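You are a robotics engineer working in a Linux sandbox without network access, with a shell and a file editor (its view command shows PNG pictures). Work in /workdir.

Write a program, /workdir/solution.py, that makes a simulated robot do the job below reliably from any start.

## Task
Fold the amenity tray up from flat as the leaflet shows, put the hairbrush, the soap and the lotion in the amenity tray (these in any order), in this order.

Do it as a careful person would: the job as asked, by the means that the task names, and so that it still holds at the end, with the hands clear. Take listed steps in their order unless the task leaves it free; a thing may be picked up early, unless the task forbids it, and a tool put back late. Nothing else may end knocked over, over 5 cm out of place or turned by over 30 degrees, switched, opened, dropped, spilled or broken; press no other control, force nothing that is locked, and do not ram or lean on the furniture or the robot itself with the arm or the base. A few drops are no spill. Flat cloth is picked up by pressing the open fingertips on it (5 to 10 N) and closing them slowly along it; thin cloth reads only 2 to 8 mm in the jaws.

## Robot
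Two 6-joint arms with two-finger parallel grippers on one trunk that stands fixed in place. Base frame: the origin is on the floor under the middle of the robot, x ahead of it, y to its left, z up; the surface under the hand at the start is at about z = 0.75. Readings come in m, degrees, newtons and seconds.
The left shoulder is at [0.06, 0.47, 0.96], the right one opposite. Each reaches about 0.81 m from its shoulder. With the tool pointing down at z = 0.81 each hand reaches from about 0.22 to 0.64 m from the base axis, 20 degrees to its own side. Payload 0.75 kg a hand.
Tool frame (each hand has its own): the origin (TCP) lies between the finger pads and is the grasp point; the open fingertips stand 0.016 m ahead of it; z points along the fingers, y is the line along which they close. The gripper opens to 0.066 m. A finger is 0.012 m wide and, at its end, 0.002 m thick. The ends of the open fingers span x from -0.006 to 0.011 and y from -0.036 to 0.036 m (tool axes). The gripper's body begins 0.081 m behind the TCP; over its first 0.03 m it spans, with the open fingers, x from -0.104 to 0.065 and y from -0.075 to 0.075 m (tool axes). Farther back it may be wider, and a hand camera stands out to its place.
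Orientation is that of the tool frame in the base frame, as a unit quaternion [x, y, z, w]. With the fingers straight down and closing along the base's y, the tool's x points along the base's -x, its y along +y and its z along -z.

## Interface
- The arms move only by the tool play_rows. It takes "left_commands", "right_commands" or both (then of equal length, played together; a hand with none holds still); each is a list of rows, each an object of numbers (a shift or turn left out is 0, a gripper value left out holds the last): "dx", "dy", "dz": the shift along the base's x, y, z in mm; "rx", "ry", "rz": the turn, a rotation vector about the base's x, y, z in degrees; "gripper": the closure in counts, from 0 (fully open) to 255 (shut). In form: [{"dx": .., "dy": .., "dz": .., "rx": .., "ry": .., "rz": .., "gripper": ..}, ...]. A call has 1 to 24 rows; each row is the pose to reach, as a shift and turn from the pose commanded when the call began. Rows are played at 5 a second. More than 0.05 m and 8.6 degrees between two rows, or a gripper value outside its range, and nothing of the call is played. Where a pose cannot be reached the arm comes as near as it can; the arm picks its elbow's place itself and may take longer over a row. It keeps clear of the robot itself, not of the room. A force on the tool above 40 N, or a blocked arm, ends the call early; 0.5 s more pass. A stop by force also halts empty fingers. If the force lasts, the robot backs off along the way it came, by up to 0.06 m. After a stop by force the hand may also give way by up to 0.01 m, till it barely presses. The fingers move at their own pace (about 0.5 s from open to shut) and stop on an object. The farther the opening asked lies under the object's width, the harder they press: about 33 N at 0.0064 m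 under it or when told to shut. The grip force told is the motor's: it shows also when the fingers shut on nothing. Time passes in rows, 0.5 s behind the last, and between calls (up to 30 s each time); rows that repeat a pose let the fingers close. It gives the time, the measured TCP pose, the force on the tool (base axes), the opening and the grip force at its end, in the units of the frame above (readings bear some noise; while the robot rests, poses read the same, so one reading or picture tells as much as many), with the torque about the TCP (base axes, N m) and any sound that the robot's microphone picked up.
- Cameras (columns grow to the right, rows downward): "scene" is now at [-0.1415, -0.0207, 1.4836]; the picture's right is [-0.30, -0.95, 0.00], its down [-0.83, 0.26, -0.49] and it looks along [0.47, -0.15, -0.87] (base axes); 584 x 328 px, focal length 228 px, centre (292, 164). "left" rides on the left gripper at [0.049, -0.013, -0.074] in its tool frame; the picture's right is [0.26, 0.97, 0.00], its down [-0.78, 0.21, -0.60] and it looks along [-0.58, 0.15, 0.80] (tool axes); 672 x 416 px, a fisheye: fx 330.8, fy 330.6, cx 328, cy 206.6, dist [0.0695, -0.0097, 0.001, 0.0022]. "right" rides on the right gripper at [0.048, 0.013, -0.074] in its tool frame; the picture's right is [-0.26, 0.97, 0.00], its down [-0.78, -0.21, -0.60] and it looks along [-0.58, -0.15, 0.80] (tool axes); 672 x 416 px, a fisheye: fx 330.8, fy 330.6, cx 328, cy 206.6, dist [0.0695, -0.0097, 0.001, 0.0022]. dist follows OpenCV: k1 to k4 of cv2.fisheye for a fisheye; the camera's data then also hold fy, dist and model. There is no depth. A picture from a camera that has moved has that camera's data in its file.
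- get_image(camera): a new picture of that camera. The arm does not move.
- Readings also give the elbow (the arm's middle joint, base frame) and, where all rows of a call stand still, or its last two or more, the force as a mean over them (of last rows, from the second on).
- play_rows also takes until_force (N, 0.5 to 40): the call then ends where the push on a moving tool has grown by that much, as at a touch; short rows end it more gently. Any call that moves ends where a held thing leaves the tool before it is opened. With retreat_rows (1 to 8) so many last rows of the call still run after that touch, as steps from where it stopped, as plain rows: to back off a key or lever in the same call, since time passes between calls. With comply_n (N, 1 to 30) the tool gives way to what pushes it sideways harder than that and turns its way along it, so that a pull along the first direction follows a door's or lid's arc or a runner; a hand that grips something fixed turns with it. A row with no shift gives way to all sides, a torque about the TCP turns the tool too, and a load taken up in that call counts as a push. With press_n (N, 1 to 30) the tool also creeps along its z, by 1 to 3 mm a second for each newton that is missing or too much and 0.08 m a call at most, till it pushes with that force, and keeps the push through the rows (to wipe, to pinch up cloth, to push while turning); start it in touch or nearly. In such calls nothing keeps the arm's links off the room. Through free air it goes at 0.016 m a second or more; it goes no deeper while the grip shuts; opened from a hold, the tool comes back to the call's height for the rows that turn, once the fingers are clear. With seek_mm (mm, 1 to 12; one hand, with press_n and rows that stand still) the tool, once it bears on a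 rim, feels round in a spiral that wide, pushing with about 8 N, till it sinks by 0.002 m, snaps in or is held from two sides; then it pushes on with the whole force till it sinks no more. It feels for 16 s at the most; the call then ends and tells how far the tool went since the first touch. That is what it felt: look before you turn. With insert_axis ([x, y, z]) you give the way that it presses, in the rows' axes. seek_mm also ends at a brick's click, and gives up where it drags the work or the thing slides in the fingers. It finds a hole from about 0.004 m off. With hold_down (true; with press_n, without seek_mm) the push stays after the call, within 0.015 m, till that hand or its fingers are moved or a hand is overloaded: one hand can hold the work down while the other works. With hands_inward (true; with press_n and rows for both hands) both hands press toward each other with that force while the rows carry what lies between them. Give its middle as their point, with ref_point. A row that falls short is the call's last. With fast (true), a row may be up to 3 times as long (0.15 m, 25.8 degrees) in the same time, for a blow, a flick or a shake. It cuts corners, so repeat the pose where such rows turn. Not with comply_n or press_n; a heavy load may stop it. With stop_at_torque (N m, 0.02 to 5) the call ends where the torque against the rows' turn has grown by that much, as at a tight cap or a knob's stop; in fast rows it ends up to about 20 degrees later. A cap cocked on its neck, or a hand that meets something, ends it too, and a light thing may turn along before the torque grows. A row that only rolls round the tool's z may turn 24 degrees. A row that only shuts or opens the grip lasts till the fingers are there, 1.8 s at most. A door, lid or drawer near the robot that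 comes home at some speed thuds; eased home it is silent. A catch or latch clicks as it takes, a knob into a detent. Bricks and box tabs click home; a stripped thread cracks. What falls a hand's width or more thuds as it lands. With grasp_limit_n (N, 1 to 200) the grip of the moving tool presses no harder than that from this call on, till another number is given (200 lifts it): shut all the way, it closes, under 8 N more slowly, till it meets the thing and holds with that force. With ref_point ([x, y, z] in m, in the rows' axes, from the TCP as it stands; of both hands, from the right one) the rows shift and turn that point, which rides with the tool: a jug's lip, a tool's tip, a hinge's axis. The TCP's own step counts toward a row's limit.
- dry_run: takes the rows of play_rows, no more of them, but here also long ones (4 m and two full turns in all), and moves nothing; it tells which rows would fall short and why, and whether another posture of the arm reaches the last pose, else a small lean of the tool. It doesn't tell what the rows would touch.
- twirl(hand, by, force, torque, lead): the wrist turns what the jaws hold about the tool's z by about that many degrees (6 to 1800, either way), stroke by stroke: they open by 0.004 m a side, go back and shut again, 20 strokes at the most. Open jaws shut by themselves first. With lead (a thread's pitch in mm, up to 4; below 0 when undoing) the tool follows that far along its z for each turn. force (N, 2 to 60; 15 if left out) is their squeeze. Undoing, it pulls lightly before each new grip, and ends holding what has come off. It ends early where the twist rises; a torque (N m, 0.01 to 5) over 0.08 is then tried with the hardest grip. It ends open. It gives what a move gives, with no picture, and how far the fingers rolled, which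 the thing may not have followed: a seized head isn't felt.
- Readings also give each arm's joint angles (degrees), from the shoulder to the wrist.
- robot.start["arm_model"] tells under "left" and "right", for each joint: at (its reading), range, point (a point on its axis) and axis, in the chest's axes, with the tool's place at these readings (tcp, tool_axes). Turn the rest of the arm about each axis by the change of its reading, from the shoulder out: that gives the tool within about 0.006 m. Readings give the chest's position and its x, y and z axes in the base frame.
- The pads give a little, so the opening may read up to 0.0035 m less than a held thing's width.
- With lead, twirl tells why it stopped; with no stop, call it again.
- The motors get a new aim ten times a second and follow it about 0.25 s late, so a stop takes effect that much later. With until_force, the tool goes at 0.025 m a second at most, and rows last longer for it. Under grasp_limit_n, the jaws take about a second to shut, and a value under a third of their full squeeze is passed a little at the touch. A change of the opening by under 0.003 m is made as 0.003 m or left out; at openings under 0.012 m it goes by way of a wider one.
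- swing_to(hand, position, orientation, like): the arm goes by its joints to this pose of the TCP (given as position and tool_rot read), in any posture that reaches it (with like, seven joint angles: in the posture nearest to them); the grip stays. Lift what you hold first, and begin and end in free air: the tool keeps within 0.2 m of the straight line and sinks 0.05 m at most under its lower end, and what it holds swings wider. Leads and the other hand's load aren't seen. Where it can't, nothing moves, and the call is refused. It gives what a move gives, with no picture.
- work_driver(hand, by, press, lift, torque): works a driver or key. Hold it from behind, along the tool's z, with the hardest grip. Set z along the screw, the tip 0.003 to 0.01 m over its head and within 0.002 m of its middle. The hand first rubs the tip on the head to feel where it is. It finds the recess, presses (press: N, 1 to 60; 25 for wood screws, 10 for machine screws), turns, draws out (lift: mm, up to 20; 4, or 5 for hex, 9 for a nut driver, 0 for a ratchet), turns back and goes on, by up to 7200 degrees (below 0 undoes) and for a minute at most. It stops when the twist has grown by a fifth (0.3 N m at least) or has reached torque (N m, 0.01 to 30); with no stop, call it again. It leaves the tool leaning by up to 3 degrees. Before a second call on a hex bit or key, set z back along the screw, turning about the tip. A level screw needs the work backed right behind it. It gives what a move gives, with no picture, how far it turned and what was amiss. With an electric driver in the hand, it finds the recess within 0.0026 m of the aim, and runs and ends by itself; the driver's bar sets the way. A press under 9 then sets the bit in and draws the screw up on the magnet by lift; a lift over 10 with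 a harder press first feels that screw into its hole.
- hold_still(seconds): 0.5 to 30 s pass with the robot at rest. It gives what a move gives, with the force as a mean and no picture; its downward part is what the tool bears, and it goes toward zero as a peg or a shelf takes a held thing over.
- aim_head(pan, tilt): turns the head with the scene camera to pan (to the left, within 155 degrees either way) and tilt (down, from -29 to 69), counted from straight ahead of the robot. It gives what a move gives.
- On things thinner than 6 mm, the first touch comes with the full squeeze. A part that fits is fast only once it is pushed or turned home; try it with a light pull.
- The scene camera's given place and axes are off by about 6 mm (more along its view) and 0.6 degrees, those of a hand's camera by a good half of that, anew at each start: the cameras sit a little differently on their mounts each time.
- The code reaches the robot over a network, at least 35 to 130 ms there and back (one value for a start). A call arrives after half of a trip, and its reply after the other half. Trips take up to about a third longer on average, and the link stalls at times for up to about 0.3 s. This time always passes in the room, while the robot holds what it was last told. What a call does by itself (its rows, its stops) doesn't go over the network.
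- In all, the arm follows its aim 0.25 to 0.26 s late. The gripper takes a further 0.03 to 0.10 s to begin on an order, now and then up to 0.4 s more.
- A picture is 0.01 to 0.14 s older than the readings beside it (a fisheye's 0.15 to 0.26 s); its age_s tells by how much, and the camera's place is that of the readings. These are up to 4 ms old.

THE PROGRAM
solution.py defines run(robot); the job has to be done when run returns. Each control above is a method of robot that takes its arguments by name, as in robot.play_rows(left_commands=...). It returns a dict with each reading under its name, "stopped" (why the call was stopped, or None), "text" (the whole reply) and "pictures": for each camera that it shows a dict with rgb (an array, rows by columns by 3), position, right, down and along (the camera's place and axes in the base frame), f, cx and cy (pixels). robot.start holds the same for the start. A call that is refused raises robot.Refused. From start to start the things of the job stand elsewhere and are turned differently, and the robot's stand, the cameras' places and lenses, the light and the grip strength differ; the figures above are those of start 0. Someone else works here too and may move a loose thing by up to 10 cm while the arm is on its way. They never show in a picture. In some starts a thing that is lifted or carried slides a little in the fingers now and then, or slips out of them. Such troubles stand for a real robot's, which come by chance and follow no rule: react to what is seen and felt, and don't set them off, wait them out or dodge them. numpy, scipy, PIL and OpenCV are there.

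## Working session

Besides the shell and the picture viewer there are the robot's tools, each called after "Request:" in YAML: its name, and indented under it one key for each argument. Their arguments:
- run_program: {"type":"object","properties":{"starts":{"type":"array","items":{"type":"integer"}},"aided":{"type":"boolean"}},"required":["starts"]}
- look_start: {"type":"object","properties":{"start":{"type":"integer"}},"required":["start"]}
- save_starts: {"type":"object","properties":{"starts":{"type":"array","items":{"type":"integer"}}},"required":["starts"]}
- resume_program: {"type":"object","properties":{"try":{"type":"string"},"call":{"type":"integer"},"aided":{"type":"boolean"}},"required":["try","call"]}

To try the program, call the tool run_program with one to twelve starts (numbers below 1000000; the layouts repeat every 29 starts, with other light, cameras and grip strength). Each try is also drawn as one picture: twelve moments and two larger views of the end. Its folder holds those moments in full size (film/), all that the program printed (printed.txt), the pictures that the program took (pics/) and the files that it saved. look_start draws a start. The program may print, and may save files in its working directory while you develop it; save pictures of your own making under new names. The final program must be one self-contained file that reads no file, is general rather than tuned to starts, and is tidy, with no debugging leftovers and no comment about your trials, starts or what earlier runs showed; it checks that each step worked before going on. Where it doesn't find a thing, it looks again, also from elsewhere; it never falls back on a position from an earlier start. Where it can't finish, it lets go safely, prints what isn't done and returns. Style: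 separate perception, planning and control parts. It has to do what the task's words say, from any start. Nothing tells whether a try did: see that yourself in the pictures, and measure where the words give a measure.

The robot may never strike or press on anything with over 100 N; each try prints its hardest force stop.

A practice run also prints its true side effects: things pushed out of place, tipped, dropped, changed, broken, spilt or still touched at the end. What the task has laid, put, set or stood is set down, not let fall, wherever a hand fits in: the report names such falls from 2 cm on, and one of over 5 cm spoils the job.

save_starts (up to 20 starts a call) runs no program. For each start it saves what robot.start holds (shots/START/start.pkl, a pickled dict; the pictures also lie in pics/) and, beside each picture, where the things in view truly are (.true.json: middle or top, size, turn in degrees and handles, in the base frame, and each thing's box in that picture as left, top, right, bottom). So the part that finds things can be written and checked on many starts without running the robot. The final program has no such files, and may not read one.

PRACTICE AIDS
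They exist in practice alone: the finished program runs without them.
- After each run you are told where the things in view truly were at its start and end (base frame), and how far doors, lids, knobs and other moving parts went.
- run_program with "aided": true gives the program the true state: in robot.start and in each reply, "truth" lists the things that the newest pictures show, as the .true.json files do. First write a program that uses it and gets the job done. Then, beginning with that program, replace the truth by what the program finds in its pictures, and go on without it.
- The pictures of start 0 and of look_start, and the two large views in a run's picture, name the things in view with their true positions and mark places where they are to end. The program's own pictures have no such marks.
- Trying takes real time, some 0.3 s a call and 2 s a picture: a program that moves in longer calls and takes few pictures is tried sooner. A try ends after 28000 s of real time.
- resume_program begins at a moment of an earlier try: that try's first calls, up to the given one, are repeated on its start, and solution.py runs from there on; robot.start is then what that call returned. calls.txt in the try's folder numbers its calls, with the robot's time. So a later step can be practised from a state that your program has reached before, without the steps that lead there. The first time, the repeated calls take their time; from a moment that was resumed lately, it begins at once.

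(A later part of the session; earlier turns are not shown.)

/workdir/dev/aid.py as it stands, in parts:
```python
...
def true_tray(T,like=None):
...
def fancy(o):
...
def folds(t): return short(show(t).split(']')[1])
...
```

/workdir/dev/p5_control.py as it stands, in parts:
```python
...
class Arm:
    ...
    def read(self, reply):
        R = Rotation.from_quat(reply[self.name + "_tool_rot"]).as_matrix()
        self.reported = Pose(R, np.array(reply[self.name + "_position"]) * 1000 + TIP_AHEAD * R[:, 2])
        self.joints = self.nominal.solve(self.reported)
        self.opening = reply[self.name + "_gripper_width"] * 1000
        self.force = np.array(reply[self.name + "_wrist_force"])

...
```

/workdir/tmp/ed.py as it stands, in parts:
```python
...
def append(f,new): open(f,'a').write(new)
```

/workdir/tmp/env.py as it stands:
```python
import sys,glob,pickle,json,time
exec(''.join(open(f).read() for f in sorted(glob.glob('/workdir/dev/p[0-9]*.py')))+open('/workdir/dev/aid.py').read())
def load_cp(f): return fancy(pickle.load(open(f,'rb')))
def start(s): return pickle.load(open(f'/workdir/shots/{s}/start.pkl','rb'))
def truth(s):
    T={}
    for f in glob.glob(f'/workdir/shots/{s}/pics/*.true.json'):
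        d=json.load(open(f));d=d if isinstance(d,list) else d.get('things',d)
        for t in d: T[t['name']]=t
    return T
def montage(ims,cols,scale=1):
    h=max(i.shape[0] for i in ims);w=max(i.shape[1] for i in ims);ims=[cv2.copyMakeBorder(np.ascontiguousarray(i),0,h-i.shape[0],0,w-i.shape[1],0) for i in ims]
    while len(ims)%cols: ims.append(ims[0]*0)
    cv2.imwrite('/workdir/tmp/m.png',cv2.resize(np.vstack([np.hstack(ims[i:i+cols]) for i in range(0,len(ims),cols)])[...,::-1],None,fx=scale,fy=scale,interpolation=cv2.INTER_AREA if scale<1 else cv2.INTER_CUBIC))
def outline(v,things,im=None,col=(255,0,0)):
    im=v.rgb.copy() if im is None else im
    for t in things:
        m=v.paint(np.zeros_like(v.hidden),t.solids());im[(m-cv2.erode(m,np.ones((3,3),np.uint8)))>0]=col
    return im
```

Request:
run_program:
  starts: [1,2,3,9,13,18,21,25]
  aided: true

```text
start 1: the program ran to its end; ended at 1362 s after 599 calls; force stops 2, the hardest at 49 N; side effects: amenity is still touched; amenity right roll is still touched; picture: runs/076_start1/film.png
truly, at the start (base frame, m): amenity tray middle [0.473, 0.091, 0.751], turned 79.0 degrees; hairbrush middle [0.391, -0.389, 0.768], turned -4.0 degrees; amenity tray inside top [0.469, 0.092, 0.753], turned 79.0 degrees; soap middle [0.357, -0.303, 0.769], turned -4.0 degrees; lotion middle [0.447, -0.31, 0.795], turned -4.0 degrees; toiletries board middle [0.394, -0.341, 0.754], turned -4.0 degrees; folding leaflet middle [0.631, -0.361, 0.883], turned -92.0 degrees; amenity tray back wall middle [0.391, 0.108, 0.751], turned to -0.0 degrees (shut 90.0, open 0.0); amenity tray left back ear middle [0.369, -0.011, 0.751], turned to 0.0 degrees (shut 90.0, open 0.0); amenity tray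 left inner wall middle [0.438, -0.082, 0.751], turned to -0.0 degrees (shut 90.0, open 0.0); amenity tray left wall top middle [0.443, -0.056, 0.751], turned to -0.0 degrees (shut 90.0, open 0.0); amenity tray left outer wall middle [0.449, -0.029, 0.751], turned to 0.0 degrees (shut 90.0, open 0.0); amenity tray right back ear middle [0.416, 0.226, 0.751], turned to -0.0 degrees (shut 90.0, open 0.0); amenity tray left front ear middle [0.529, -0.043, 0.751], turned to -0.0 degrees (shut 90.0, open 0.0); amenity tray right outer wall middle [0.497, 0.212, 0.751], turned to 0.0 degrees (shut 90.0, open 0.0); amenity tray right wall top middle [0.502, 0.238, 0.751], turned to -0.0 degrees (shut 90.0, open 0.0)
truly, at the end (base frame, m): amenity tray middle [0.378, 0.057, 0.751], turned -119.0 degrees; hairbrush middle [0.391, -0.389, 0.768], turned -4.0 degrees; amenity tray inside top [0.381, 0.055, 0.753], turned -119.0 degrees; soap middle [0.357, -0.303, 0.769], turned -4.0 degrees; lotion middle [0.447, -0.31, 0.795], turned -4.0 degrees; amenity tray left front ear middle [0.396, 0.161, 0.775], turned to 78.7 degrees (shut 90.0, open 0.0); amenity tray right inner wall middle [0.334, -0.023, 0.776], turned to 88.3 degrees (shut 90.0, open 0.0); amenity tray back wall middle [0.43, 0.028, 0.776], turned to 88.2 degrees (shut 90.0, open 0.0); amenity tray right outer wall middle [0.33, -0.029, 0.776], turned to 89.3 degrees (shut 90.0, open 0.0); amenity tray right wall top middle [0.332, -0.026, 0.799], turned to 90.9 degrees (shut 90.0, open 0.0); amenity tray left inner wall middle [0.45, 0.188, 0.788], turned to 81.3 degrees (shut 90.0, open 0.0); amenity tray left outer wall middle [0.436, 0.164, 0.757], turned to 13.5 degrees (shut 90.0, open 0.0); amenity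 tray left wall top middle [0.449, 0.187, 0.764], turned to 1.0 degrees (shut 90.0, open 0.0); amenity tray right front ear middle [0.302, -0.01, 0.775], turned to 89.5 degrees (shut 90.0, open 0.0); amenity tray front wall middle [0.325, 0.086, 0.776], turned to 88.2 degrees (shut 90.0, open 0.0); amenity tray left back ear middle [0.454, 0.125, 0.775], turned to 87.0 degrees (shut 90.0, open 0.0)
truly, parts that move: amenity tray back wall turns from 90 (shut) to 0 (open) degrees: -0 at the start, -0 to 145.4 on the way, 88.2 at the end; amenity tray left back ear turns from 90 (shut) to 0 (open) degrees: 0 at the start, -20.4 to 146.4 on the way, 87 at the end; amenity tray left inner wall turns from 90 (shut) to 0 (open) degrees: -0 at the start, -0 to 154.9 on the way, 81.3 at the end; amenity tray left wall top turns from 90 (shut) to 0 (open) degrees: -0 at the start, -11.8 to 15.6 on the way, 1 at the end; amenity tray left outer wall turns from 90 (shut) to 0 (open) degrees: 0 at the start, -0.1 to 88.9 on the way, 13.5 at the end; amenity tray right back ear turns from 90 (shut) to 0 (open) degrees: -0 at the start, -20.4 to 137.9 on the way, 89.5 at the end; amenity tray left front ear turns from 90 (shut) to 0 (open) degrees: -0 at the start, -24.5 to 132.9 on the way, 78.7 at the end; amenity tray right outer wall turns from 90 (shut) to 0 (open) degrees: 0 at the start, -0.1 to 90.5 on the way, 89.3 at the end

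start 2: the program ran to its end; ended at 1367 s after 589 calls; force stops 0; side effects: none; picture: runs/076_start2/film.png
truly, at the start (base frame, m): amenity tray middle [0.399, 0.109, 0.751], turned -56.0 degrees; hairbrush middle [0.379, -0.281, 0.768], turned 90.0 degrees; amenity tray inside top [0.402, 0.112, 0.753], turned -56.0 degrees; soap middle [0.296, -0.321, 0.769], turned 90.0 degrees; lotion middle [0.296, -0.231, 0.795], turned 90.0 degrees; toiletries board middle [0.331, -0.281, 0.754], turned 90.0 degrees; folding leaflet middle [0.545, -0.34, 0.883], turned -90.0 degrees; amenity tray right front ear middle [0.398, -0.036, 0.751], turned to 0.0 degrees (shut 90.0, open 0.0); amenity tray front wall middle [0.33, 0.063, 0.751], turned to -0.0 degrees (shut 90.0, open 0.0); amenity tray left front ear middle [0.264, 0.165, 0.751], turned to -0.0 degrees (shut 90.0, open 0.0); amenity tray right inner wall middle [0.497, -0.038, 0.751], turned to -0.0 degrees (shut 90.0, open 0.0); amenity tray right wall top middle [0.482, -0.016, 0.751], turned to -0.0 degrees (shut 90.0, open 0.0); amenity tray right outer wall middle [0.467, 0.007, 0.751], turned to 0.0 degrees (shut 90.0, open 0.0); amenity tray left outer wall middle [0.331, 0.211, 0.751], turned to 0.0 degrees (shut 90.0, open 0.0); amenity tray left wall top middle [0.316, 0.234, 0.751], turned to -0.0 degrees (shut 90.0, open 0.0); amenity tray left inner wall middle [0.301, 0.257, 0.751], turned to -0.0 degrees (shut 90.0, open 0.0)
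truly, at the end (base frame, m): amenity tray middle [0.383, 0.075, 0.751], turned 69.0 degrees; hairbrush middle [0.379, -0.281, 0.768], turned 90.0 degrees; amenity tray inside top [0.379, 0.076, 0.753], turned 69.0 degrees; soap middle [0.296, -0.321, 0.769], turned 90.0 degrees; lotion middle [0.296, -0.231, 0.795], turned 90.0 degrees; amenity tray right inner wall middle [0.431, 0.201, 0.795], turned to 90.8 degrees (shut 90.0, open 0.0); amenity tray left wall top middle [0.349, -0.014, 0.8], turned to 89.1 degrees (shut 90.0, open 0.0); amenity tray right back ear middle [0.387, 0.179, 0.775], turned to 81.0 degrees (shut 90.0, open 0.0); amenity tray right wall top middle [0.435, 0.21, 0.773], turned to 5.9 degrees (shut 90.0, open 0.0); amenity tray left inner wall middle [0.35, -0.01, 0.776], turned to 90.0 degrees (shut 90.0, open 0.0); amenity tray left outer wall middle [0.348, -0.017, 0.776], turned to 89.4 degrees (shut 90.0, open 0.0); amenity tray back wall middle [0.328, 0.096, 0.776], turned to 88.9 degrees (shut 90.0, open 0.0); amenity tray right outer wall middle [0.426, 0.187, 0.762], turned to 24.8 degrees (shut 90.0, open 0.0); amenity tray left front ear middle [0.381, -0.026, 0.775], turned to 89.5 degrees (shut 90.0, open 0.0); amenity tray right front ear middle [0.45, 0.154, 0.775], turned to 84.1 degrees (shut 90.0, open 0.0); amenity tray front wall middle [0.439, 0.054, 0.776], turned to 88.4 degrees (shut 90.0, open 0.0)
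truly, parts that move: amenity tray right front ear turns from 90 (shut) to 0 (open) degrees: 0 at the start, -27.8 to 141.3 on the way, 84.1 at the end; amenity tray front wall turns from 90 (shut) to 0 (open) degrees: -0 at the start, -0 to 148.5 on the way, 88.4 at the end; amenity tray left front ear turns from 90 (shut) to 0 (open) degrees: -0 at the start, -27.8 to 141.9 on the way, 89.5 at the end; amenity tray right inner wall turns from 90 (shut) to 0 (open) degrees: -0 at the start, -0.1 to 154.6 on the way, 90.8 at the end; amenity tray right wall top turns from 90 (shut) to 0 (open) degrees: -0 at the start, -0.1 to 17.4 on the way, 5.9 at the end; amenity tray right outer wall turns from 90 (shut) to 0 (open) degrees: 0 at the start, -0.1 to 71.4 on the way, 24.8 at the end; amenity tray left outer wall turns from 90 (shut) to 0 (open) degrees: 0 at the start, -0.3 to 90.5 on the way, 89.4 at the end; amenity tray left wall top turns from 90 (shut) to 0 (open) degrees: -0 at the start, -0.1 to 98.3 on the way, 89.1 at the end

start 3: the program ran to its end; ended at 1142 s after 499 calls; force stops 0; side effects: none; picture: runs/076_start3/film.png
truly, at the start (base frame, m): amenity tray middle [0.457, 0.166, 0.751], turned 156.0 degrees; hairbrush middle [0.37, -0.226, 0.768], turned -114.0 degrees; amenity tray inside top [0.456, 0.162, 0.753], turned 156.0 degrees; soap middle [0.462, -0.223, 0.769], turned -114.0 degrees; lotion middle [0.426, -0.305, 0.795], turned -114.0 degrees; amenity tray right back ear middle [0.314, 0.141, 0.751], turned to -0.0 degrees (shut 90.0, open 0.0); toiletries board middle [0.414, -0.245, 0.754], turned -114.0 degrees; amenity tray right wall top middle [0.321, 0.227, 0.751], turned to -0.0 degrees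 (shut 90.0, open 0.0); amenity tray right outer wall middle [0.346, 0.216, 0.751], turned to 0.0 degrees (shut 90.0, open 0.0); amenity tray right inner wall middle [0.296, 0.238, 0.751], turned to -0.0 degrees (shut 90.0, open 0.0); amenity tray back wall middle [0.423, 0.09, 0.751], turned to -0.0 degrees (shut 90.0, open 0.0); amenity tray right front ear middle [0.381, 0.29, 0.751], turned to 0.0 degrees (shut 90.0, open 0.0); folding leaflet middle [0.645, -0.24, 0.883], turned -90.0 degrees; amenity tray left back ear middle [0.534, 0.042, 0.751], turned to 0.0 degrees (shut 90.0, open 0.0); amenity tray front wall middle [0.491, 0.242, 0.751], turned to -0.0 degrees (shut 90.0, open 0.0); amenity tray left outer wall middle [0.569, 0.116, 0.751], turned to 0.0 degrees (shut 90.0, open 0.0)
truly, at the end (base frame, m): amenity tray middle [0.393, 0.117, 0.751], turned -108.0 degrees; hairbrush middle [0.37, -0.226, 0.768], turned -114.0 degrees; amenity tray inside top [0.397, 0.116, 0.753], turned -108.0 degrees; soap middle [0.462, -0.223, 0.769], turned -114.0 degrees; lotion middle [0.426, -0.305, 0.795], turned -114.0 degrees; teaspoon middle [0.335, -0.56, 0.757], turned -82.0 degrees; surface spray bottle trigger middle [0.57, -0.545, 0.93], turned to -0.0 degrees (shut 0.0, open 20.0); coaster middle [0.335, -0.695, 0.753], turned -90.0 degrees; sponge middle [0.425, -0.68, 0.766]; amenity tray left wall top middle [0.423, 0.208, 0.8], turned to 90.4 degrees (shut 90.0, open 0.0); toiletries board middle [0.414, -0.245, 0.754], turned -114.0 degrees; amenity tray left outer wall middle [0.424, 0.211, 0.776], turned to 89.4 degrees (shut 90.0, open 0.0); amenity tray left inner wall middle [0.422, 0.204, 0.776], turned to 88.7 degrees (shut 90.0, open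 0.0); surface spray bottle middle [0.6, -0.54, 0.862], turned 10.0 degrees; amenity tray left back ear middle [0.455, 0.197, 0.775], turned to 89.5 degrees (shut 90.0, open 0.0); amenity tray front wall middle [0.337, 0.135, 0.776], turned to 89.3 degrees (shut 90.0, open 0.0)
truly, parts that move: amenity tray right back ear turns from 90 (shut) to 0 (open) degrees: -0 at the start, -31.3 to 138.1 on the way, 89.5 at the end; amenity tray right wall top turns from 90 (shut) to 0 (open) degrees: -0 at the start, -0 to 98.8 on the way, 90.3 at the end; amenity tray right outer wall turns from 90 (shut) to 0 (open) degrees: 0 at the start, -0.2 to 90.5 on the way, 89.4 at the end; amenity tray right inner wall turns from 90 (shut) to 0 (open) degrees: -0 at the start, -0 to 109.9 on the way, 88.8 at the end; amenity tray back wall turns from 90 (shut) to 0 (open) degrees: -0 at the start, -0 to 149.3 on the way, 89.3 at the end; amenity tray right front ear turns from 90 (shut) to 0 (open) degrees: 0 at the start, -24.5 to 146 on the way, 89.5 at the end; amenity tray left back ear turns from 90 (shut) to 0 (open) degrees: 0 at the start, -31.3 to 145.7 on the way, 89.5 at the end; amenity tray front wall turns from 90 (shut) to 0 (open) degrees: -0 at the start, -0 to 146.9 on the way, 89.3 at the end

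start 9: the program ran to its end; ended at 1121 s after 506 calls; force stops 0; side effects: amenity is still touched; picture: runs/076_start9/film.png
truly, at the start (base frame, m): amenity tray middle [0.525, 0.177, 0.751], turned -84.0 degrees; hairbrush middle [0.46, -0.149, 0.768], turned 171.0 degrees; amenity tray inside top [0.529, 0.177, 0.753], turned -84.0 degrees; soap middle [0.486, -0.237, 0.769], turned 171.0 degrees; lotion middle [0.397, -0.223, 0.795], turned 171.0 degrees; amenity tray front wall middle [0.442, 0.168, 0.751], turned to -0.0 degrees (shut 90.0, open 0.0); amenity tray left front ear middle [0.431, 0.288, 0.751], turned to -0.0 degrees (shut 90.0, open 0.0); amenity tray left outer wall middle [0.512, 0.299, 0.751], turned to 0.0 degrees (shut 90.0, open 0.0); amenity tray right front ear middle [0.456, 0.048, 0.751], turned to 0.0 degrees (shut 90.0, open 0.0); amenity tray left wall top middle [0.509, 0.326, 0.751], turned to -0.0 degrees (shut 90.0, open 0.0); toiletries board middle [0.452, -0.196, 0.754], turned 171.0 degrees; amenity tray left inner wall middle [0.507, 0.353, 0.751], turned to -0.0 degrees (shut 90.0, open 0.0); amenity tray right outer wall middle [0.538, 0.055, 0.751], turned to 0.0 degrees (shut 90.0, open 0.0); amenity tray back wall middle [0.608, 0.185, 0.751], turned to -0.0 degrees (shut 90.0, open 0.0); amenity tray left back ear middle [0.594, 0.305, 0.751], turned to 0.0 degrees (shut 90.0, open 0.0); amenity tray right wall top middle [0.54, 0.028, 0.751], turned to -0.0 degrees (shut 90.0, open 0.0)
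truly, at the end (base frame, m): amenity tray middle [0.401, 0.117, 0.751], turned 79.0 degrees; hairbrush middle [0.46, -0.149, 0.768], turned 171.0 degrees; amenity tray inside top [0.397, 0.118, 0.753], turned 79.0 degrees; lotion middle [0.397, -0.223, 0.795], turned 171.0 degrees; amenity tray back wall middle [0.342, 0.128, 0.776], turned to 89.7 degrees (shut 90.0, open 0.0); amenity tray left inner wall middle [0.383, 0.027, 0.776], turned to 88.8 degrees (shut 90.0, open 0.0); amenity tray left outer wall middle [0.382, 0.02, 0.776], turned to 89.4 degrees (shut 90.0, open 0.0); amenity tray left wall top middle [0.383, 0.023, 0.8], turned to 90.3 degrees (shut 90.0, open 0.0); amenity tray left front ear middle [0.416, 0.017, 0.775], turned to 89.5 degrees (shut 90.0, open 0.0); amenity tray front wall middle [0.459, 0.106, 0.776], turned to 88.1 degrees (shut 90.0, open 0.0); amenity tray right back ear middle [0.35, 0.245, 0.774], turned to -33.1 degrees (shut 90.0, open 0.0); amenity tray right outer wall middle [0.423, 0.237, 0.752], turned to 0.0 degrees (shut 90.0, open 0.0); amenity tray right wall top middle [0.429, 0.264, 0.752], turned to 0.6 degrees (shut 90.0, open 0.0); amenity tray right inner wall middle [0.434, 0.29, 0.755], turned to 8.2 degrees (shut 90.0, open 0.0); amenity tray right front ear middle [0.487, 0.222, 0.774], turned to -12.9 degrees (shut 90.0, open 0.0); left desk drawer middle [0.516, 0.285, 0.628], slid to 0.0 (shut 0.0, open 0.36)
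truly, parts that move: amenity tray front wall turns from 90 (shut) to 0 (open) degrees: -0 at the start, -0 to 148.4 on the way, 88.1 at the end; amenity tray left front ear turns from 90 (shut) to 0 (open) degrees: -0 at the start, -27.8 to 139.7 on the way, 89.5 at the end; amenity tray left outer wall turns from 90 (shut) to 0 (open) degrees: 0 at the start, -0.1 to 90.5 on the way, 89.4 at the end; amenity tray right front ear turns from 90 (shut) to 0 (open) degrees: 0 at the start, -27.8 to 0.1 on the way, -12.9 at the end; amenity tray left wall top turns from 90 (shut) to 0 (open) degrees: -0 at the start, -0 to 99.1 on the way, 90.3 at the end; amenity tray left inner wall turns from 90 (shut) to 0 (open) degrees: -0 at the start, -0 to 107.6 on the way, 88.8 at the end; amenity tray right outer wall turns from 90 (shut) to 0 (open) degrees: 0 at the start, -0.1 to 0.3 on the way, 0 at the end; amenity tray back wall turns from 90 (shut) to 0 (open) degrees: -0 at the start, -0 to 155 on the way, 89.7 at the end

start 13: the program ran to its end; ended at 1077 s after 464 calls; force stops 0; side effects: none; picture: runs/076_start13/film.png
truly, at the start (base frame, m): amenity tray middle [0.521, 0.185, 0.751], turned 14.0 degrees; hairbrush middle [0.445, -0.178, 0.768], turned -1.0 degrees; amenity tray inside top [0.52, 0.189, 0.753], turned 14.0 degrees; soap middle [0.407, -0.094, 0.769], turned -1.0 degrees; lotion middle [0.497, -0.096, 0.795], turned -1.0 degrees; amenity tray left wall top middle [0.375, 0.15, 0.751], turned to -0.0 degrees (shut 90.0, open 0.0); amenity tray left outer wall middle [0.402, 0.157, 0.751], turned to 0.0 degrees (shut 90.0, open 0.0); amenity tray left inner wall middle [0.349, 0.144, 0.751], turned to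 -0.0 degrees (shut 90.0, open 0.0); amenity tray left back ear middle [0.385, 0.237, 0.751], turned to 0.0 degrees (shut 90.0, open 0.0); amenity tray left front ear middle [0.423, 0.078, 0.751], turned to -0.0 degrees (shut 90.0, open 0.0); amenity tray back wall middle [0.501, 0.266, 0.751], turned to -0.0 degrees (shut 90.0, open 0.0); amenity tray front wall middle [0.541, 0.105, 0.751], turned to -0.0 degrees (shut 90.0, open 0.0); toiletries board middle [0.446, -0.13, 0.754], turned -1.0 degrees; amenity tray right outer wall middle [0.64, 0.214, 0.751], turned to 0.0 degrees (shut 90.0, open 0.0); amenity tray right back ear middle [0.619, 0.293, 0.751], turned to -0.0 degrees (shut 90.0, open 0.0); amenity tray right front ear middle [0.657, 0.134, 0.751], turned to 0.0 degrees (shut 90.0, open 0.0)
truly, at the end (base frame, m): amenity tray middle [0.405, 0.133, 0.751], turned -108.0 degrees; hairbrush middle [0.445, -0.178, 0.768], turned -1.0 degrees; amenity tray inside top [0.409, 0.132, 0.753], turned -108.0 degrees; soap middle [0.407, -0.094, 0.769], turned -1.0 degrees; lotion middle [0.497, -0.096, 0.795], turned -1.0 degrees; teaspoon middle [0.385, -0.56, 0.757], turned -82.0 degrees; amenity tray left wall top middle [0.435, 0.224, 0.799], turned to 91.7 degrees (shut 90.0, open 0.0); surface spray bottle trigger middle [0.62, -0.545, 0.93], turned to -0.0 degrees (shut 0.0, open 20.0); coaster middle [0.385, -0.695, 0.753], turned -90.0 degrees; amenity tray left inner wall middle [0.433, 0.22, 0.776], turned to 87.4 degrees (shut 90.0, open 0.0); sponge middle [0.475, -0.68, 0.766]; amenity tray front wall middle [0.349, 0.152, 0.776], turned to 89.3 degrees (shut 90.0, open 0.0); surface spray bottle middle [0.65, -0.54, 0.862], turned 10.0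 degrees
truly, parts that move: amenity tray left wall top turns from 90 (shut) to 0 (open) degrees: -0 at the start, -0.1 to 99.7 on the way, 91.7 at the end; amenity tray left outer wall turns from 90 (shut) to 0 (open) degrees: 0 at the start, -0.1 to 90.5 on the way, 89.4 at the end; amenity tray left inner wall turns from 90 (shut) to 0 (open) degrees: -0 at the start, -0 to 110.5 on the way, 87.4 at the end; amenity tray left back ear turns from 90 (shut) to 0 (open) degrees: 0 at the start, -26.5 to 144.4 on the way, 89.5 at the end; amenity tray left front ear turns from 90 (shut) to 0 (open) degrees: -0 at the start, -69.7 to 137.4 on the way, 89.5 at the end; amenity tray back wall turns from 90 (shut) to 0 (open) degrees: -0 at the start, -0 to 147.6 on the way, 89.4 at the end; amenity tray front wall turns from 90 (shut) to 0 (open) degrees: -0 at the start, -0 to 158 on the way, 89.3 at the end; amenity tray right outer wall turns from 90 (shut) to 0 (open) degrees: 0 at the start, -0.1 to 90.5 on the way, 89.4 at the end

start 18: the program ran to its end; ended at 1429 s after 635 calls; force stops 6, the hardest at 48 N; side effects: amenity is still touched; picture: runs/076_start18/film.png
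truly, at the start (base frame, m): amenity tray middle [0.529, 0.222, 0.751], turned -86.0 degrees; hairbrush middle [0.5, -0.133, 0.768], turned 98.0 degrees; amenity tray inside top [0.533, 0.223, 0.753], turned -86.0 degrees; soap middle [0.424, -0.184, 0.769], turned 98.0 degrees; lotion middle [0.411, -0.095, 0.795], turned 98.0 degrees; amenity tray front wall middle [0.446, 0.217, 0.751], turned to -0.0 degrees (shut 90.0, open 0.0); amenity tray left front ear middle [0.439, 0.338, 0.751], turned to -0.0 degrees (shut 90.0, open 0.0); amenity tray right front ear middle [0.455, 0.097, 0.751], turned to 0.0 degrees (shut 90.0, open 0.0); amenity tray left outer wall middle [0.521, 0.345, 0.751], turned to 0.0 degrees (shut 90.0, open 0.0); amenity tray left wall top middle [0.519, 0.372, 0.751], turned to -0.0 degrees (shut 90.0, open 0.0); amenity tray right outer wall middle [0.536, 0.1, 0.751], turned to 0.0 degrees (shut 90.0, open 0.0); amenity tray left inner wall middle [0.517, 0.399, 0.751], turned to -0.0 degrees (shut 90.0, open 0.0); amenity tray right wall top middle [0.538, 0.073, 0.751], turned to -0.0 degrees (shut 90.0, open 0.0); toiletries board middle [0.453, -0.139, 0.754], turned 98.0 degrees; amenity tray back wall middle [0.612, 0.228, 0.751], turned to -0.0 degrees (shut 90.0, open 0.0); amenity tray right inner wall middle [0.54, 0.046, 0.751], turned to -0.0 degrees (shut 90.0, open 0.0)
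truly, at the end (base frame, m): amenity tray middle [0.392, 0.088, 0.751], turned 72.0 degrees; amenity tray inside top [0.388, 0.09, 0.753], turned 72.0 degrees; soap middle [0.424, -0.184, 0.769], turned 98.0 degrees; amenity tray left inner wall middle [0.364, 0.001, 0.776], turned to 87.6 degrees (shut 90.0, open 0.0); amenity tray back wall middle [0.336, 0.107, 0.776], turned to 90.0 degrees (shut 90.0, open 0.0); amenity tray left outer wall middle [0.362, -0.005, 0.776], turned to 89.4 degrees (shut 90.0, open 0.0); amenity tray left wall top middle [0.363, -0.002, 0.799], turned to 91.6 degrees (shut 90.0, open 0.0); amenity tray right back ear middle [0.359, 0.222, 0.774], turned to -31.1 degrees (shut 90.0, open 0.0); amenity tray front wall middle [0.449, 0.07, 0.776], turned to 88.1 degrees (shut 90.0, open 0.0); amenity tray right outer wall middle [0.43, 0.205, 0.752], turned to 0.0 degrees (shut 90.0, open 0.0); amenity tray right wall top middle [0.438, 0.231, 0.752], turned to 0.1 degrees (shut 90.0, open 0.0); amenity tray right inner wall middle [0.446, 0.256, 0.755], turned to 9.3 degrees (shut 90.0, open 0.0); amenity tray right front ear middle [0.493, 0.182, 0.774], turned to -16.7 degrees (shut 90.0, open 0.0); toiletries board middle [0.453, -0.139, 0.754], turned 98.0 degrees; left desk drawer middle [0.516, 0.285, 0.628], slid to 0.0 (shut 0.0, open 0.36); folding leaflet middle [0.695, -0.24, 0.883], turned -90.0 degrees
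truly, parts that move: amenity tray front wall turns from 90 (shut) to 0 (open) degrees: -0 at the start, -0 to 150.1 on the way, 88.1 at the end; amenity tray left front ear turns from 90 (shut) to 0 (open) degrees: -0 at the start, -34.5 to 141.1 on the way, 89.5 at the end; amenity tray right front ear turns from 90 (shut) to 0 (open) degrees: 0 at the start, -34.5 to 0.1 on the way, -16.7 at the end; amenity tray left outer wall turns from 90 (shut) to 0 (open) degrees: 0 at the start, -0.2 to 90 on the way, 89.4 at the end; amenity tray left wall top turns from 90 (shut) to 0 (open) degrees: -0 at the start, -0 to 98.4 on the way, 91.6 at the end; amenity tray right outer wall turns from 90 (shut) to 0 (open) degrees: 0 at the start, -0.1 to 0.4 on the way, 0 at the end; amenity tray left inner wall turns from 90 (shut) to 0 (open) degrees: -0 at the start, -0 to 110.2 on the way, 87.6 at the end; amenity tray right wall top turns from 90 (shut) to 0 (open) degrees: -0 at the start, -0 to 13.3 on the way, 0.1 at the end

start 21: the program ran to its end; ended at 1033 s after 438 calls; force stops 0; side effects: none; picture: runs/076_start21/film.png
truly, at the start (base frame, m): amenity tray middle [0.55, 0.228, 0.751], turned 22.0 degrees; hairbrush middle [0.401, -0.139, 0.768], turned -56.0 degrees; amenity tray inside top [0.549, 0.231, 0.753], turned 22.0 degrees; soap middle [0.447, -0.059, 0.769], turned -56.0 degrees; lotion middle [0.498, -0.133, 0.795], turned -56.0 degrees; toiletries board middle [0.441, -0.112, 0.754], turned -56.0 degrees; amenity tray left back ear middle [0.408, 0.258, 0.751], turned to 0.0 degrees (shut 90.0, open 0.0); amenity tray left wall top middle [0.411, 0.171, 0.751], turned to -0.0 degrees (shut 90.0, open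 0.0); amenity tray left outer wall middle [0.437, 0.182, 0.751], turned to 0.0 degrees (shut 90.0, open 0.0); amenity tray left inner wall middle [0.386, 0.161, 0.751], turned to -0.0 degrees (shut 90.0, open 0.0); amenity tray left front ear middle [0.469, 0.107, 0.751], turned to -0.0 degrees (shut 90.0, open 0.0); amenity tray back wall middle [0.519, 0.305, 0.751], turned to -0.0 degrees (shut 90.0, open 0.0); amenity tray front wall middle [0.581, 0.15, 0.751], turned to -0.0 degrees (shut 90.0, open 0.0); folding leaflet middle [0.68, -0.227, 0.883], turned -89.0 degrees; amenity tray right back ear middle [0.631, 0.349, 0.751], turned to -0.0 degrees (shut 90.0, open 0.0); amenity tray right outer wall middle [0.664, 0.273, 0.751], turned to 0.0 degrees (shut 90.0, open 0.0)
truly, at the end (base frame, m): amenity tray middle [0.4, 0.14, 0.751], turned -100.0 degrees; hairbrush middle [0.401, -0.139, 0.768], turned -56.0 degrees; amenity tray inside top [0.404, 0.139, 0.753], turned -100.0 degrees; soap middle [0.447, -0.059, 0.769], turned -56.0 degrees; lotion middle [0.498, -0.133, 0.795], turned -56.0 degrees; teaspoon middle [0.385, -0.51, 0.757], turned -82.0 degrees; coaster middle [0.385, -0.645, 0.753], turned -90.0 degrees; amenity tray left wall top middle [0.416, 0.234, 0.799], turned to 91.8 degrees (shut 90.0, open 0.0); surface spray bottle trigger middle [0.62, -0.495, 0.93], turned to -0.0 degrees (shut 0.0, open 20.0); sponge middle [0.475, -0.63, 0.766]; amenity tray left outer wall middle [0.417, 0.237, 0.776], turned to 89.4 degrees (shut 90.0, open 0.0); amenity tray left inner wall middle [0.416, 0.23, 0.776], turned to 87.4 degrees (shut 90.0, open 0.0); amenity tray front wall middle [0.341, 0.15, 0.776], turned to 89.3 degrees (shut 90.0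, open 0.0); surface spray bottle middle [0.65, -0.49, 0.862], turned 10.0 degrees
truly, parts that move: amenity tray left back ear turns from 90 (shut) to 0 (open) degrees: 0 at the start, -25.8 to 143.2 on the way, 89.5 at the end; amenity tray left wall top turns from 90 (shut) to 0 (open) degrees: -0 at the start, -0 to 99.8 on the way, 91.8 at the end; amenity tray left outer wall turns from 90 (shut) to 0 (open) degrees: 0 at the start, -0.1 to 90.5 on the way, 89.4 at the end; amenity tray left inner wall turns from 90 (shut) to 0 (open) degrees: -0 at the start, -0 to 110.7 on the way, 87.4 at the end; amenity tray left front ear turns from 90 (shut) to 0 (open) degrees: -0 at the start, -58.7 to 138.5 on the way, 89.5 at the end; amenity tray back wall turns from 90 (shut) to 0 (open) degrees: -0 at the start, -0 to 147.4 on the way, 89.3 at the end; amenity tray front wall turns from 90 (shut) to 0 (open) degrees: -0 at the start, -0 to 154 on the way, 89.3 at the end; amenity tray right back ear turns from 90 (shut) to 0 (open) degrees: -0 at the start, -25.8 to 137.7 on the way, 89.5 at the end

start 25: the program ran to its end; ended at 1203 s after 510 calls; force stops 1, the hardest at 40 N; side effects: none; picture: runs/076_start25/film.png
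truly, at the start (base frame, m): amenity tray middle [0.543, 0.23, 0.751], turned -110.0 degrees; hairbrush middle [0.422, -0.109, 0.768], turned -119.0 degrees; amenity tray inside top [0.547, 0.228, 0.753], turned -110.0 degrees; soap middle [0.514, -0.115, 0.769], turned -119.0 degrees; lotion middle [0.47, -0.193, 0.795], turned -119.0 degrees; amenity tray front wall middle [0.465, 0.258, 0.751], turned to -0.0 degrees (shut 90.0, open 0.0); toiletries board middle [0.464, -0.132, 0.754], turned -119.0 degrees; amenity tray right front ear middle [0.425, 0.144, 0.751], turned to 0.0 degrees (shut 90.0, open 0.0); amenity tray right outer wall middle [0.502, 0.114, 0.751], turned to 0.0 degrees (shut 90.0, open 0.0); amenity tray left front ear middle [0.508, 0.371, 0.751], turned to -0.0 degrees (shut 90.0, open 0.0); amenity tray right wall top middle [0.492, 0.089, 0.751], turned to -0.0 degrees (shut 90.0, open 0.0); amenity tray right inner wall middle [0.483, 0.063, 0.751], turned to -0.0 degrees (shut 90.0, open 0.0); amenity tray left outer wall middle [0.585, 0.345, 0.751], turned to 0.0 degrees (shut 90.0, open 0.0); amenity tray back wall middle [0.622, 0.201, 0.751], turned to -0.0 degrees (shut 90.0, open 0.0); amenity tray left wall top middle [0.594, 0.37, 0.751], turned to -0.0 degrees (shut 90.0, open 0.0); amenity tray right back ear middle [0.579, 0.088, 0.751], turned to -0.0 degrees (shut 90.0, open 0.0)
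truly, at the end (base frame, m): amenity tray middle [0.407, 0.124, 0.751], turned 72.0 degrees; hairbrush middle [0.422, -0.109, 0.768], turned -119.0 degrees; amenity tray inside top [0.403, 0.126, 0.753], turned 72.0 degrees; soap middle [0.514, -0.115, 0.769], turned -119.0 degrees; lotion middle [0.47, -0.193, 0.795], turned -119.0 degrees; teaspoon middle [0.385, -0.56, 0.757], turned -82.0 degrees; surface spray bottle trigger middle [0.62, -0.545, 0.93], turned to -0.0 degrees (shut 0.0, open 20.0); amenity tray right wall top middle [0.437, 0.215, 0.799], turned to 91.1 degrees (shut 90.0, open 0.0); coaster middle [0.385, -0.695, 0.753], turned -90.0 degrees; amenity tray right inner wall middle [0.436, 0.211, 0.776], turned to 88.0 degrees (shut 90.0, open 0.0); sponge middle [0.475, -0.68, 0.766]; amenity tray right front ear middle [0.469, 0.204, 0.775], turned to 89.5 degrees (shut 90.0, open 0.0); amenity tray back wall middle [0.351, 0.143, 0.776], turned to 89.3 degrees (shut 90.0, open 0.0); surface spray bottle middle [0.65, -0.54, 0.862], turned 10.0 degrees
truly, parts that move: amenity tray front wall turns from 90 (shut) to 0 (open) degrees: -0 at the start, -0 to 150.6 on the way, 89.3 at the end; amenity tray right front ear turns from 90 (shut) to 0 (open) degrees: 0 at the start, -36.9 to 145.4 on the way, 89.5 at the end; amenity tray right outer wall turns from 90 (shut) to 0 (open) degrees: 0 at the start, -0.1 to 90.6 on the way, 89.4 at the end; amenity tray left front ear turns from 90 (shut) to 0 (open) degrees: -0 at the start, -36.9 to 138.3 on the way, 89.5 at the end; amenity tray right wall top turns from 90 (shut) to 0 (open) degrees: -0 at the start, -0 to 99.4 on the way, 91.1 at the end; amenity tray right inner wall turns from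 90 (shut) to 0 (open) degrees: -0 at the start, -0 to 106.9 on the way, 88 at the end; amenity tray left outer wall turns from 90 (shut) to 0 (open) degrees: 0 at the start, -0.1 to 90.5 on the way, 89.4 at the end; amenity tray back wall turns from 90 (shut) to 0 (open) degrees: -0 at the start, -0 to 148.7 on the way, 89.3 at the end
```

```bash
cd /workdir; for d in runs/076_*; do echo $d $(tail -1 $d/log.txt) $(grep -c FOLDED $d/log.txt); grep -E '!!|stopped|Error' $d/log.txt | cut -c1-150 | head -14; done
```

```text
runs/076_start1 calls 599 real 1656.7 1
  #210 stopped in row 22 (left hand): the force on the tool passed its limit at 49 N (the readings are from after the stop); the commanded pose is now
  #245 stopped in row 24 (left hand): the held thing left the tool; the commanded pose is now the measured one >> stopped in row 24 (left hand): the h
#441 !! roll_flap the fingers did not close on the three layers of the end wall
#441 !! close_end the fingers did not close on the three layers of the end wall
#445 !! back_off the robot refused a move (row 1 steps farther than a row can; nothing moved)
#478 !! confirm_tray the tray has moved
#478 !! hold_down the tray has moved
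#478 !! hold_down the tray has moved
#478 !! close_end the tray has moved
  #482 stopped in row 2 (right hand): the force on the tool passed its limit at 45 N (the readings are from after the stop); the commanded pose is now
#482 !! back_off a move was stopped (stopped in row 2 (right hand): the force on the tool passed its limit at 45 N (the readings are from after the st
#521 !! fold_ear the fingers did not close on an ear
#521 !! close_end the fingers did not close on an ear
#548 !! fold_ear the fingers did not close on an ear
runs/076_start13 calls 464 real 1338.6 1
runs/076_start18 calls 635 real 1623.1 0
  #225 stopped in row 24 (left hand): the force on the tool passed its limit at 47 N (the readings are from after the stop); the commanded pose is now
  #242 stopped in row 22 (left hand): the force on the tool passed its limit at 44 N (the readings are from after the stop); the commanded pose is now
  #259 stopped in row 20 (left hand): the force on the tool passed its limit at 48 N (the readings are from after the stop); the commanded pose is now
  #276 stopped in row 24 (left hand): the force on the tool passed its limit at 46 N (the readings are from after the stop); the commanded pose is now
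  #293 stopped in row 24 (left hand): the force on the tool passed its limit at 46 N (the readings are from after the stop); the commanded pose is now
  #310 stopped in row 21 (left hand): the force on the tool passed its limit at 45 N (the readings are from after the stop); the commanded pose is now
#509 !! confirm_tray the tray has moved
#509 !! fold_ear the tray has moved
#509 !! close_end the tray has moved
#534 !! confirm_tray the tray has moved
#534 !! fold_ear the tray has moved
#534 !! close_end the tray has moved
#559 !! confirm_tray the tray has moved
#559 !! fold_ear the tray has moved
runs/076_start2 calls 589 real 1636.4 1
  #235 stopped in row 3 (left hand): the held thing left the tool; the commanded pose is now the measured one >> stopped in row 3 (left hand): the hel
#404 !! confirm_tray the tray has moved
#404 !! fold_ear the tray has moved
#404 !! close_end the tray has moved
#408 !! back_off the robot refused a move (row 1 steps farther than a row can; nothing moved)
#412 !! back_off the robot refused a move (row 1 steps farther than a row can; nothing moved)
#482 !! confirm_tray the tray has moved
#482 !! fold_ear the tray has moved
#482 !! close_end the tray has moved
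#539 !! roll_flap the fingers did not close on the three layers of the end wall
#539 !! close_end the fingers did not close on the three layers of the end wall
#558 !! confirm_tray the tray has moved
#558 !! hold_down the tray has moved
#558 !! hold_down the tray has moved
runs/076_start21 calls 438 real 1285.6 1
runs/076_start25 calls 510 real 1476.6 1
  #152 stopped in row 11 (left hand): the force on the tool passed its limit at 40 N (the readings are from after the stop); the commanded pose is now
  #312 stopped in row 24 (left hand): the held thing left the tool; the commanded pose is now the measured one >> stopped in row 24 (left hand): the h
runs/076_start3 calls 499 real 1451.7 1
  #264 stopped in row 24 (left hand): the held thing left the tool; the commanded pose is now the measured one >> stopped in row 24 (left hand): the h
runs/076_start9 calls 506 real 1270.1 0
#379 !! confirm_tray the tray has moved
#379 !! fold_ear the tray has moved
#379 !! close_end the tray has moved
#404 !! confirm_tray the tray has moved
#404 !! fold_ear the tray has moved
#404 !! close_end the tray has moved
#408 !! back_off the robot refused a move (row 1 steps farther than a row can; nothing moved)
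#412 !! back_off the robot refused a move (row 1 steps farther than a row can; nothing moved)
#431 !! confirm_tray the tray has moved
#431 !! fold_ear the tray has moved
#431 !! close_end the tray has moved
#456 !! confirm_tray the tray has moved
#456 !! fold_ear the tray has moved
#456 !! close_end the tray has moved
```

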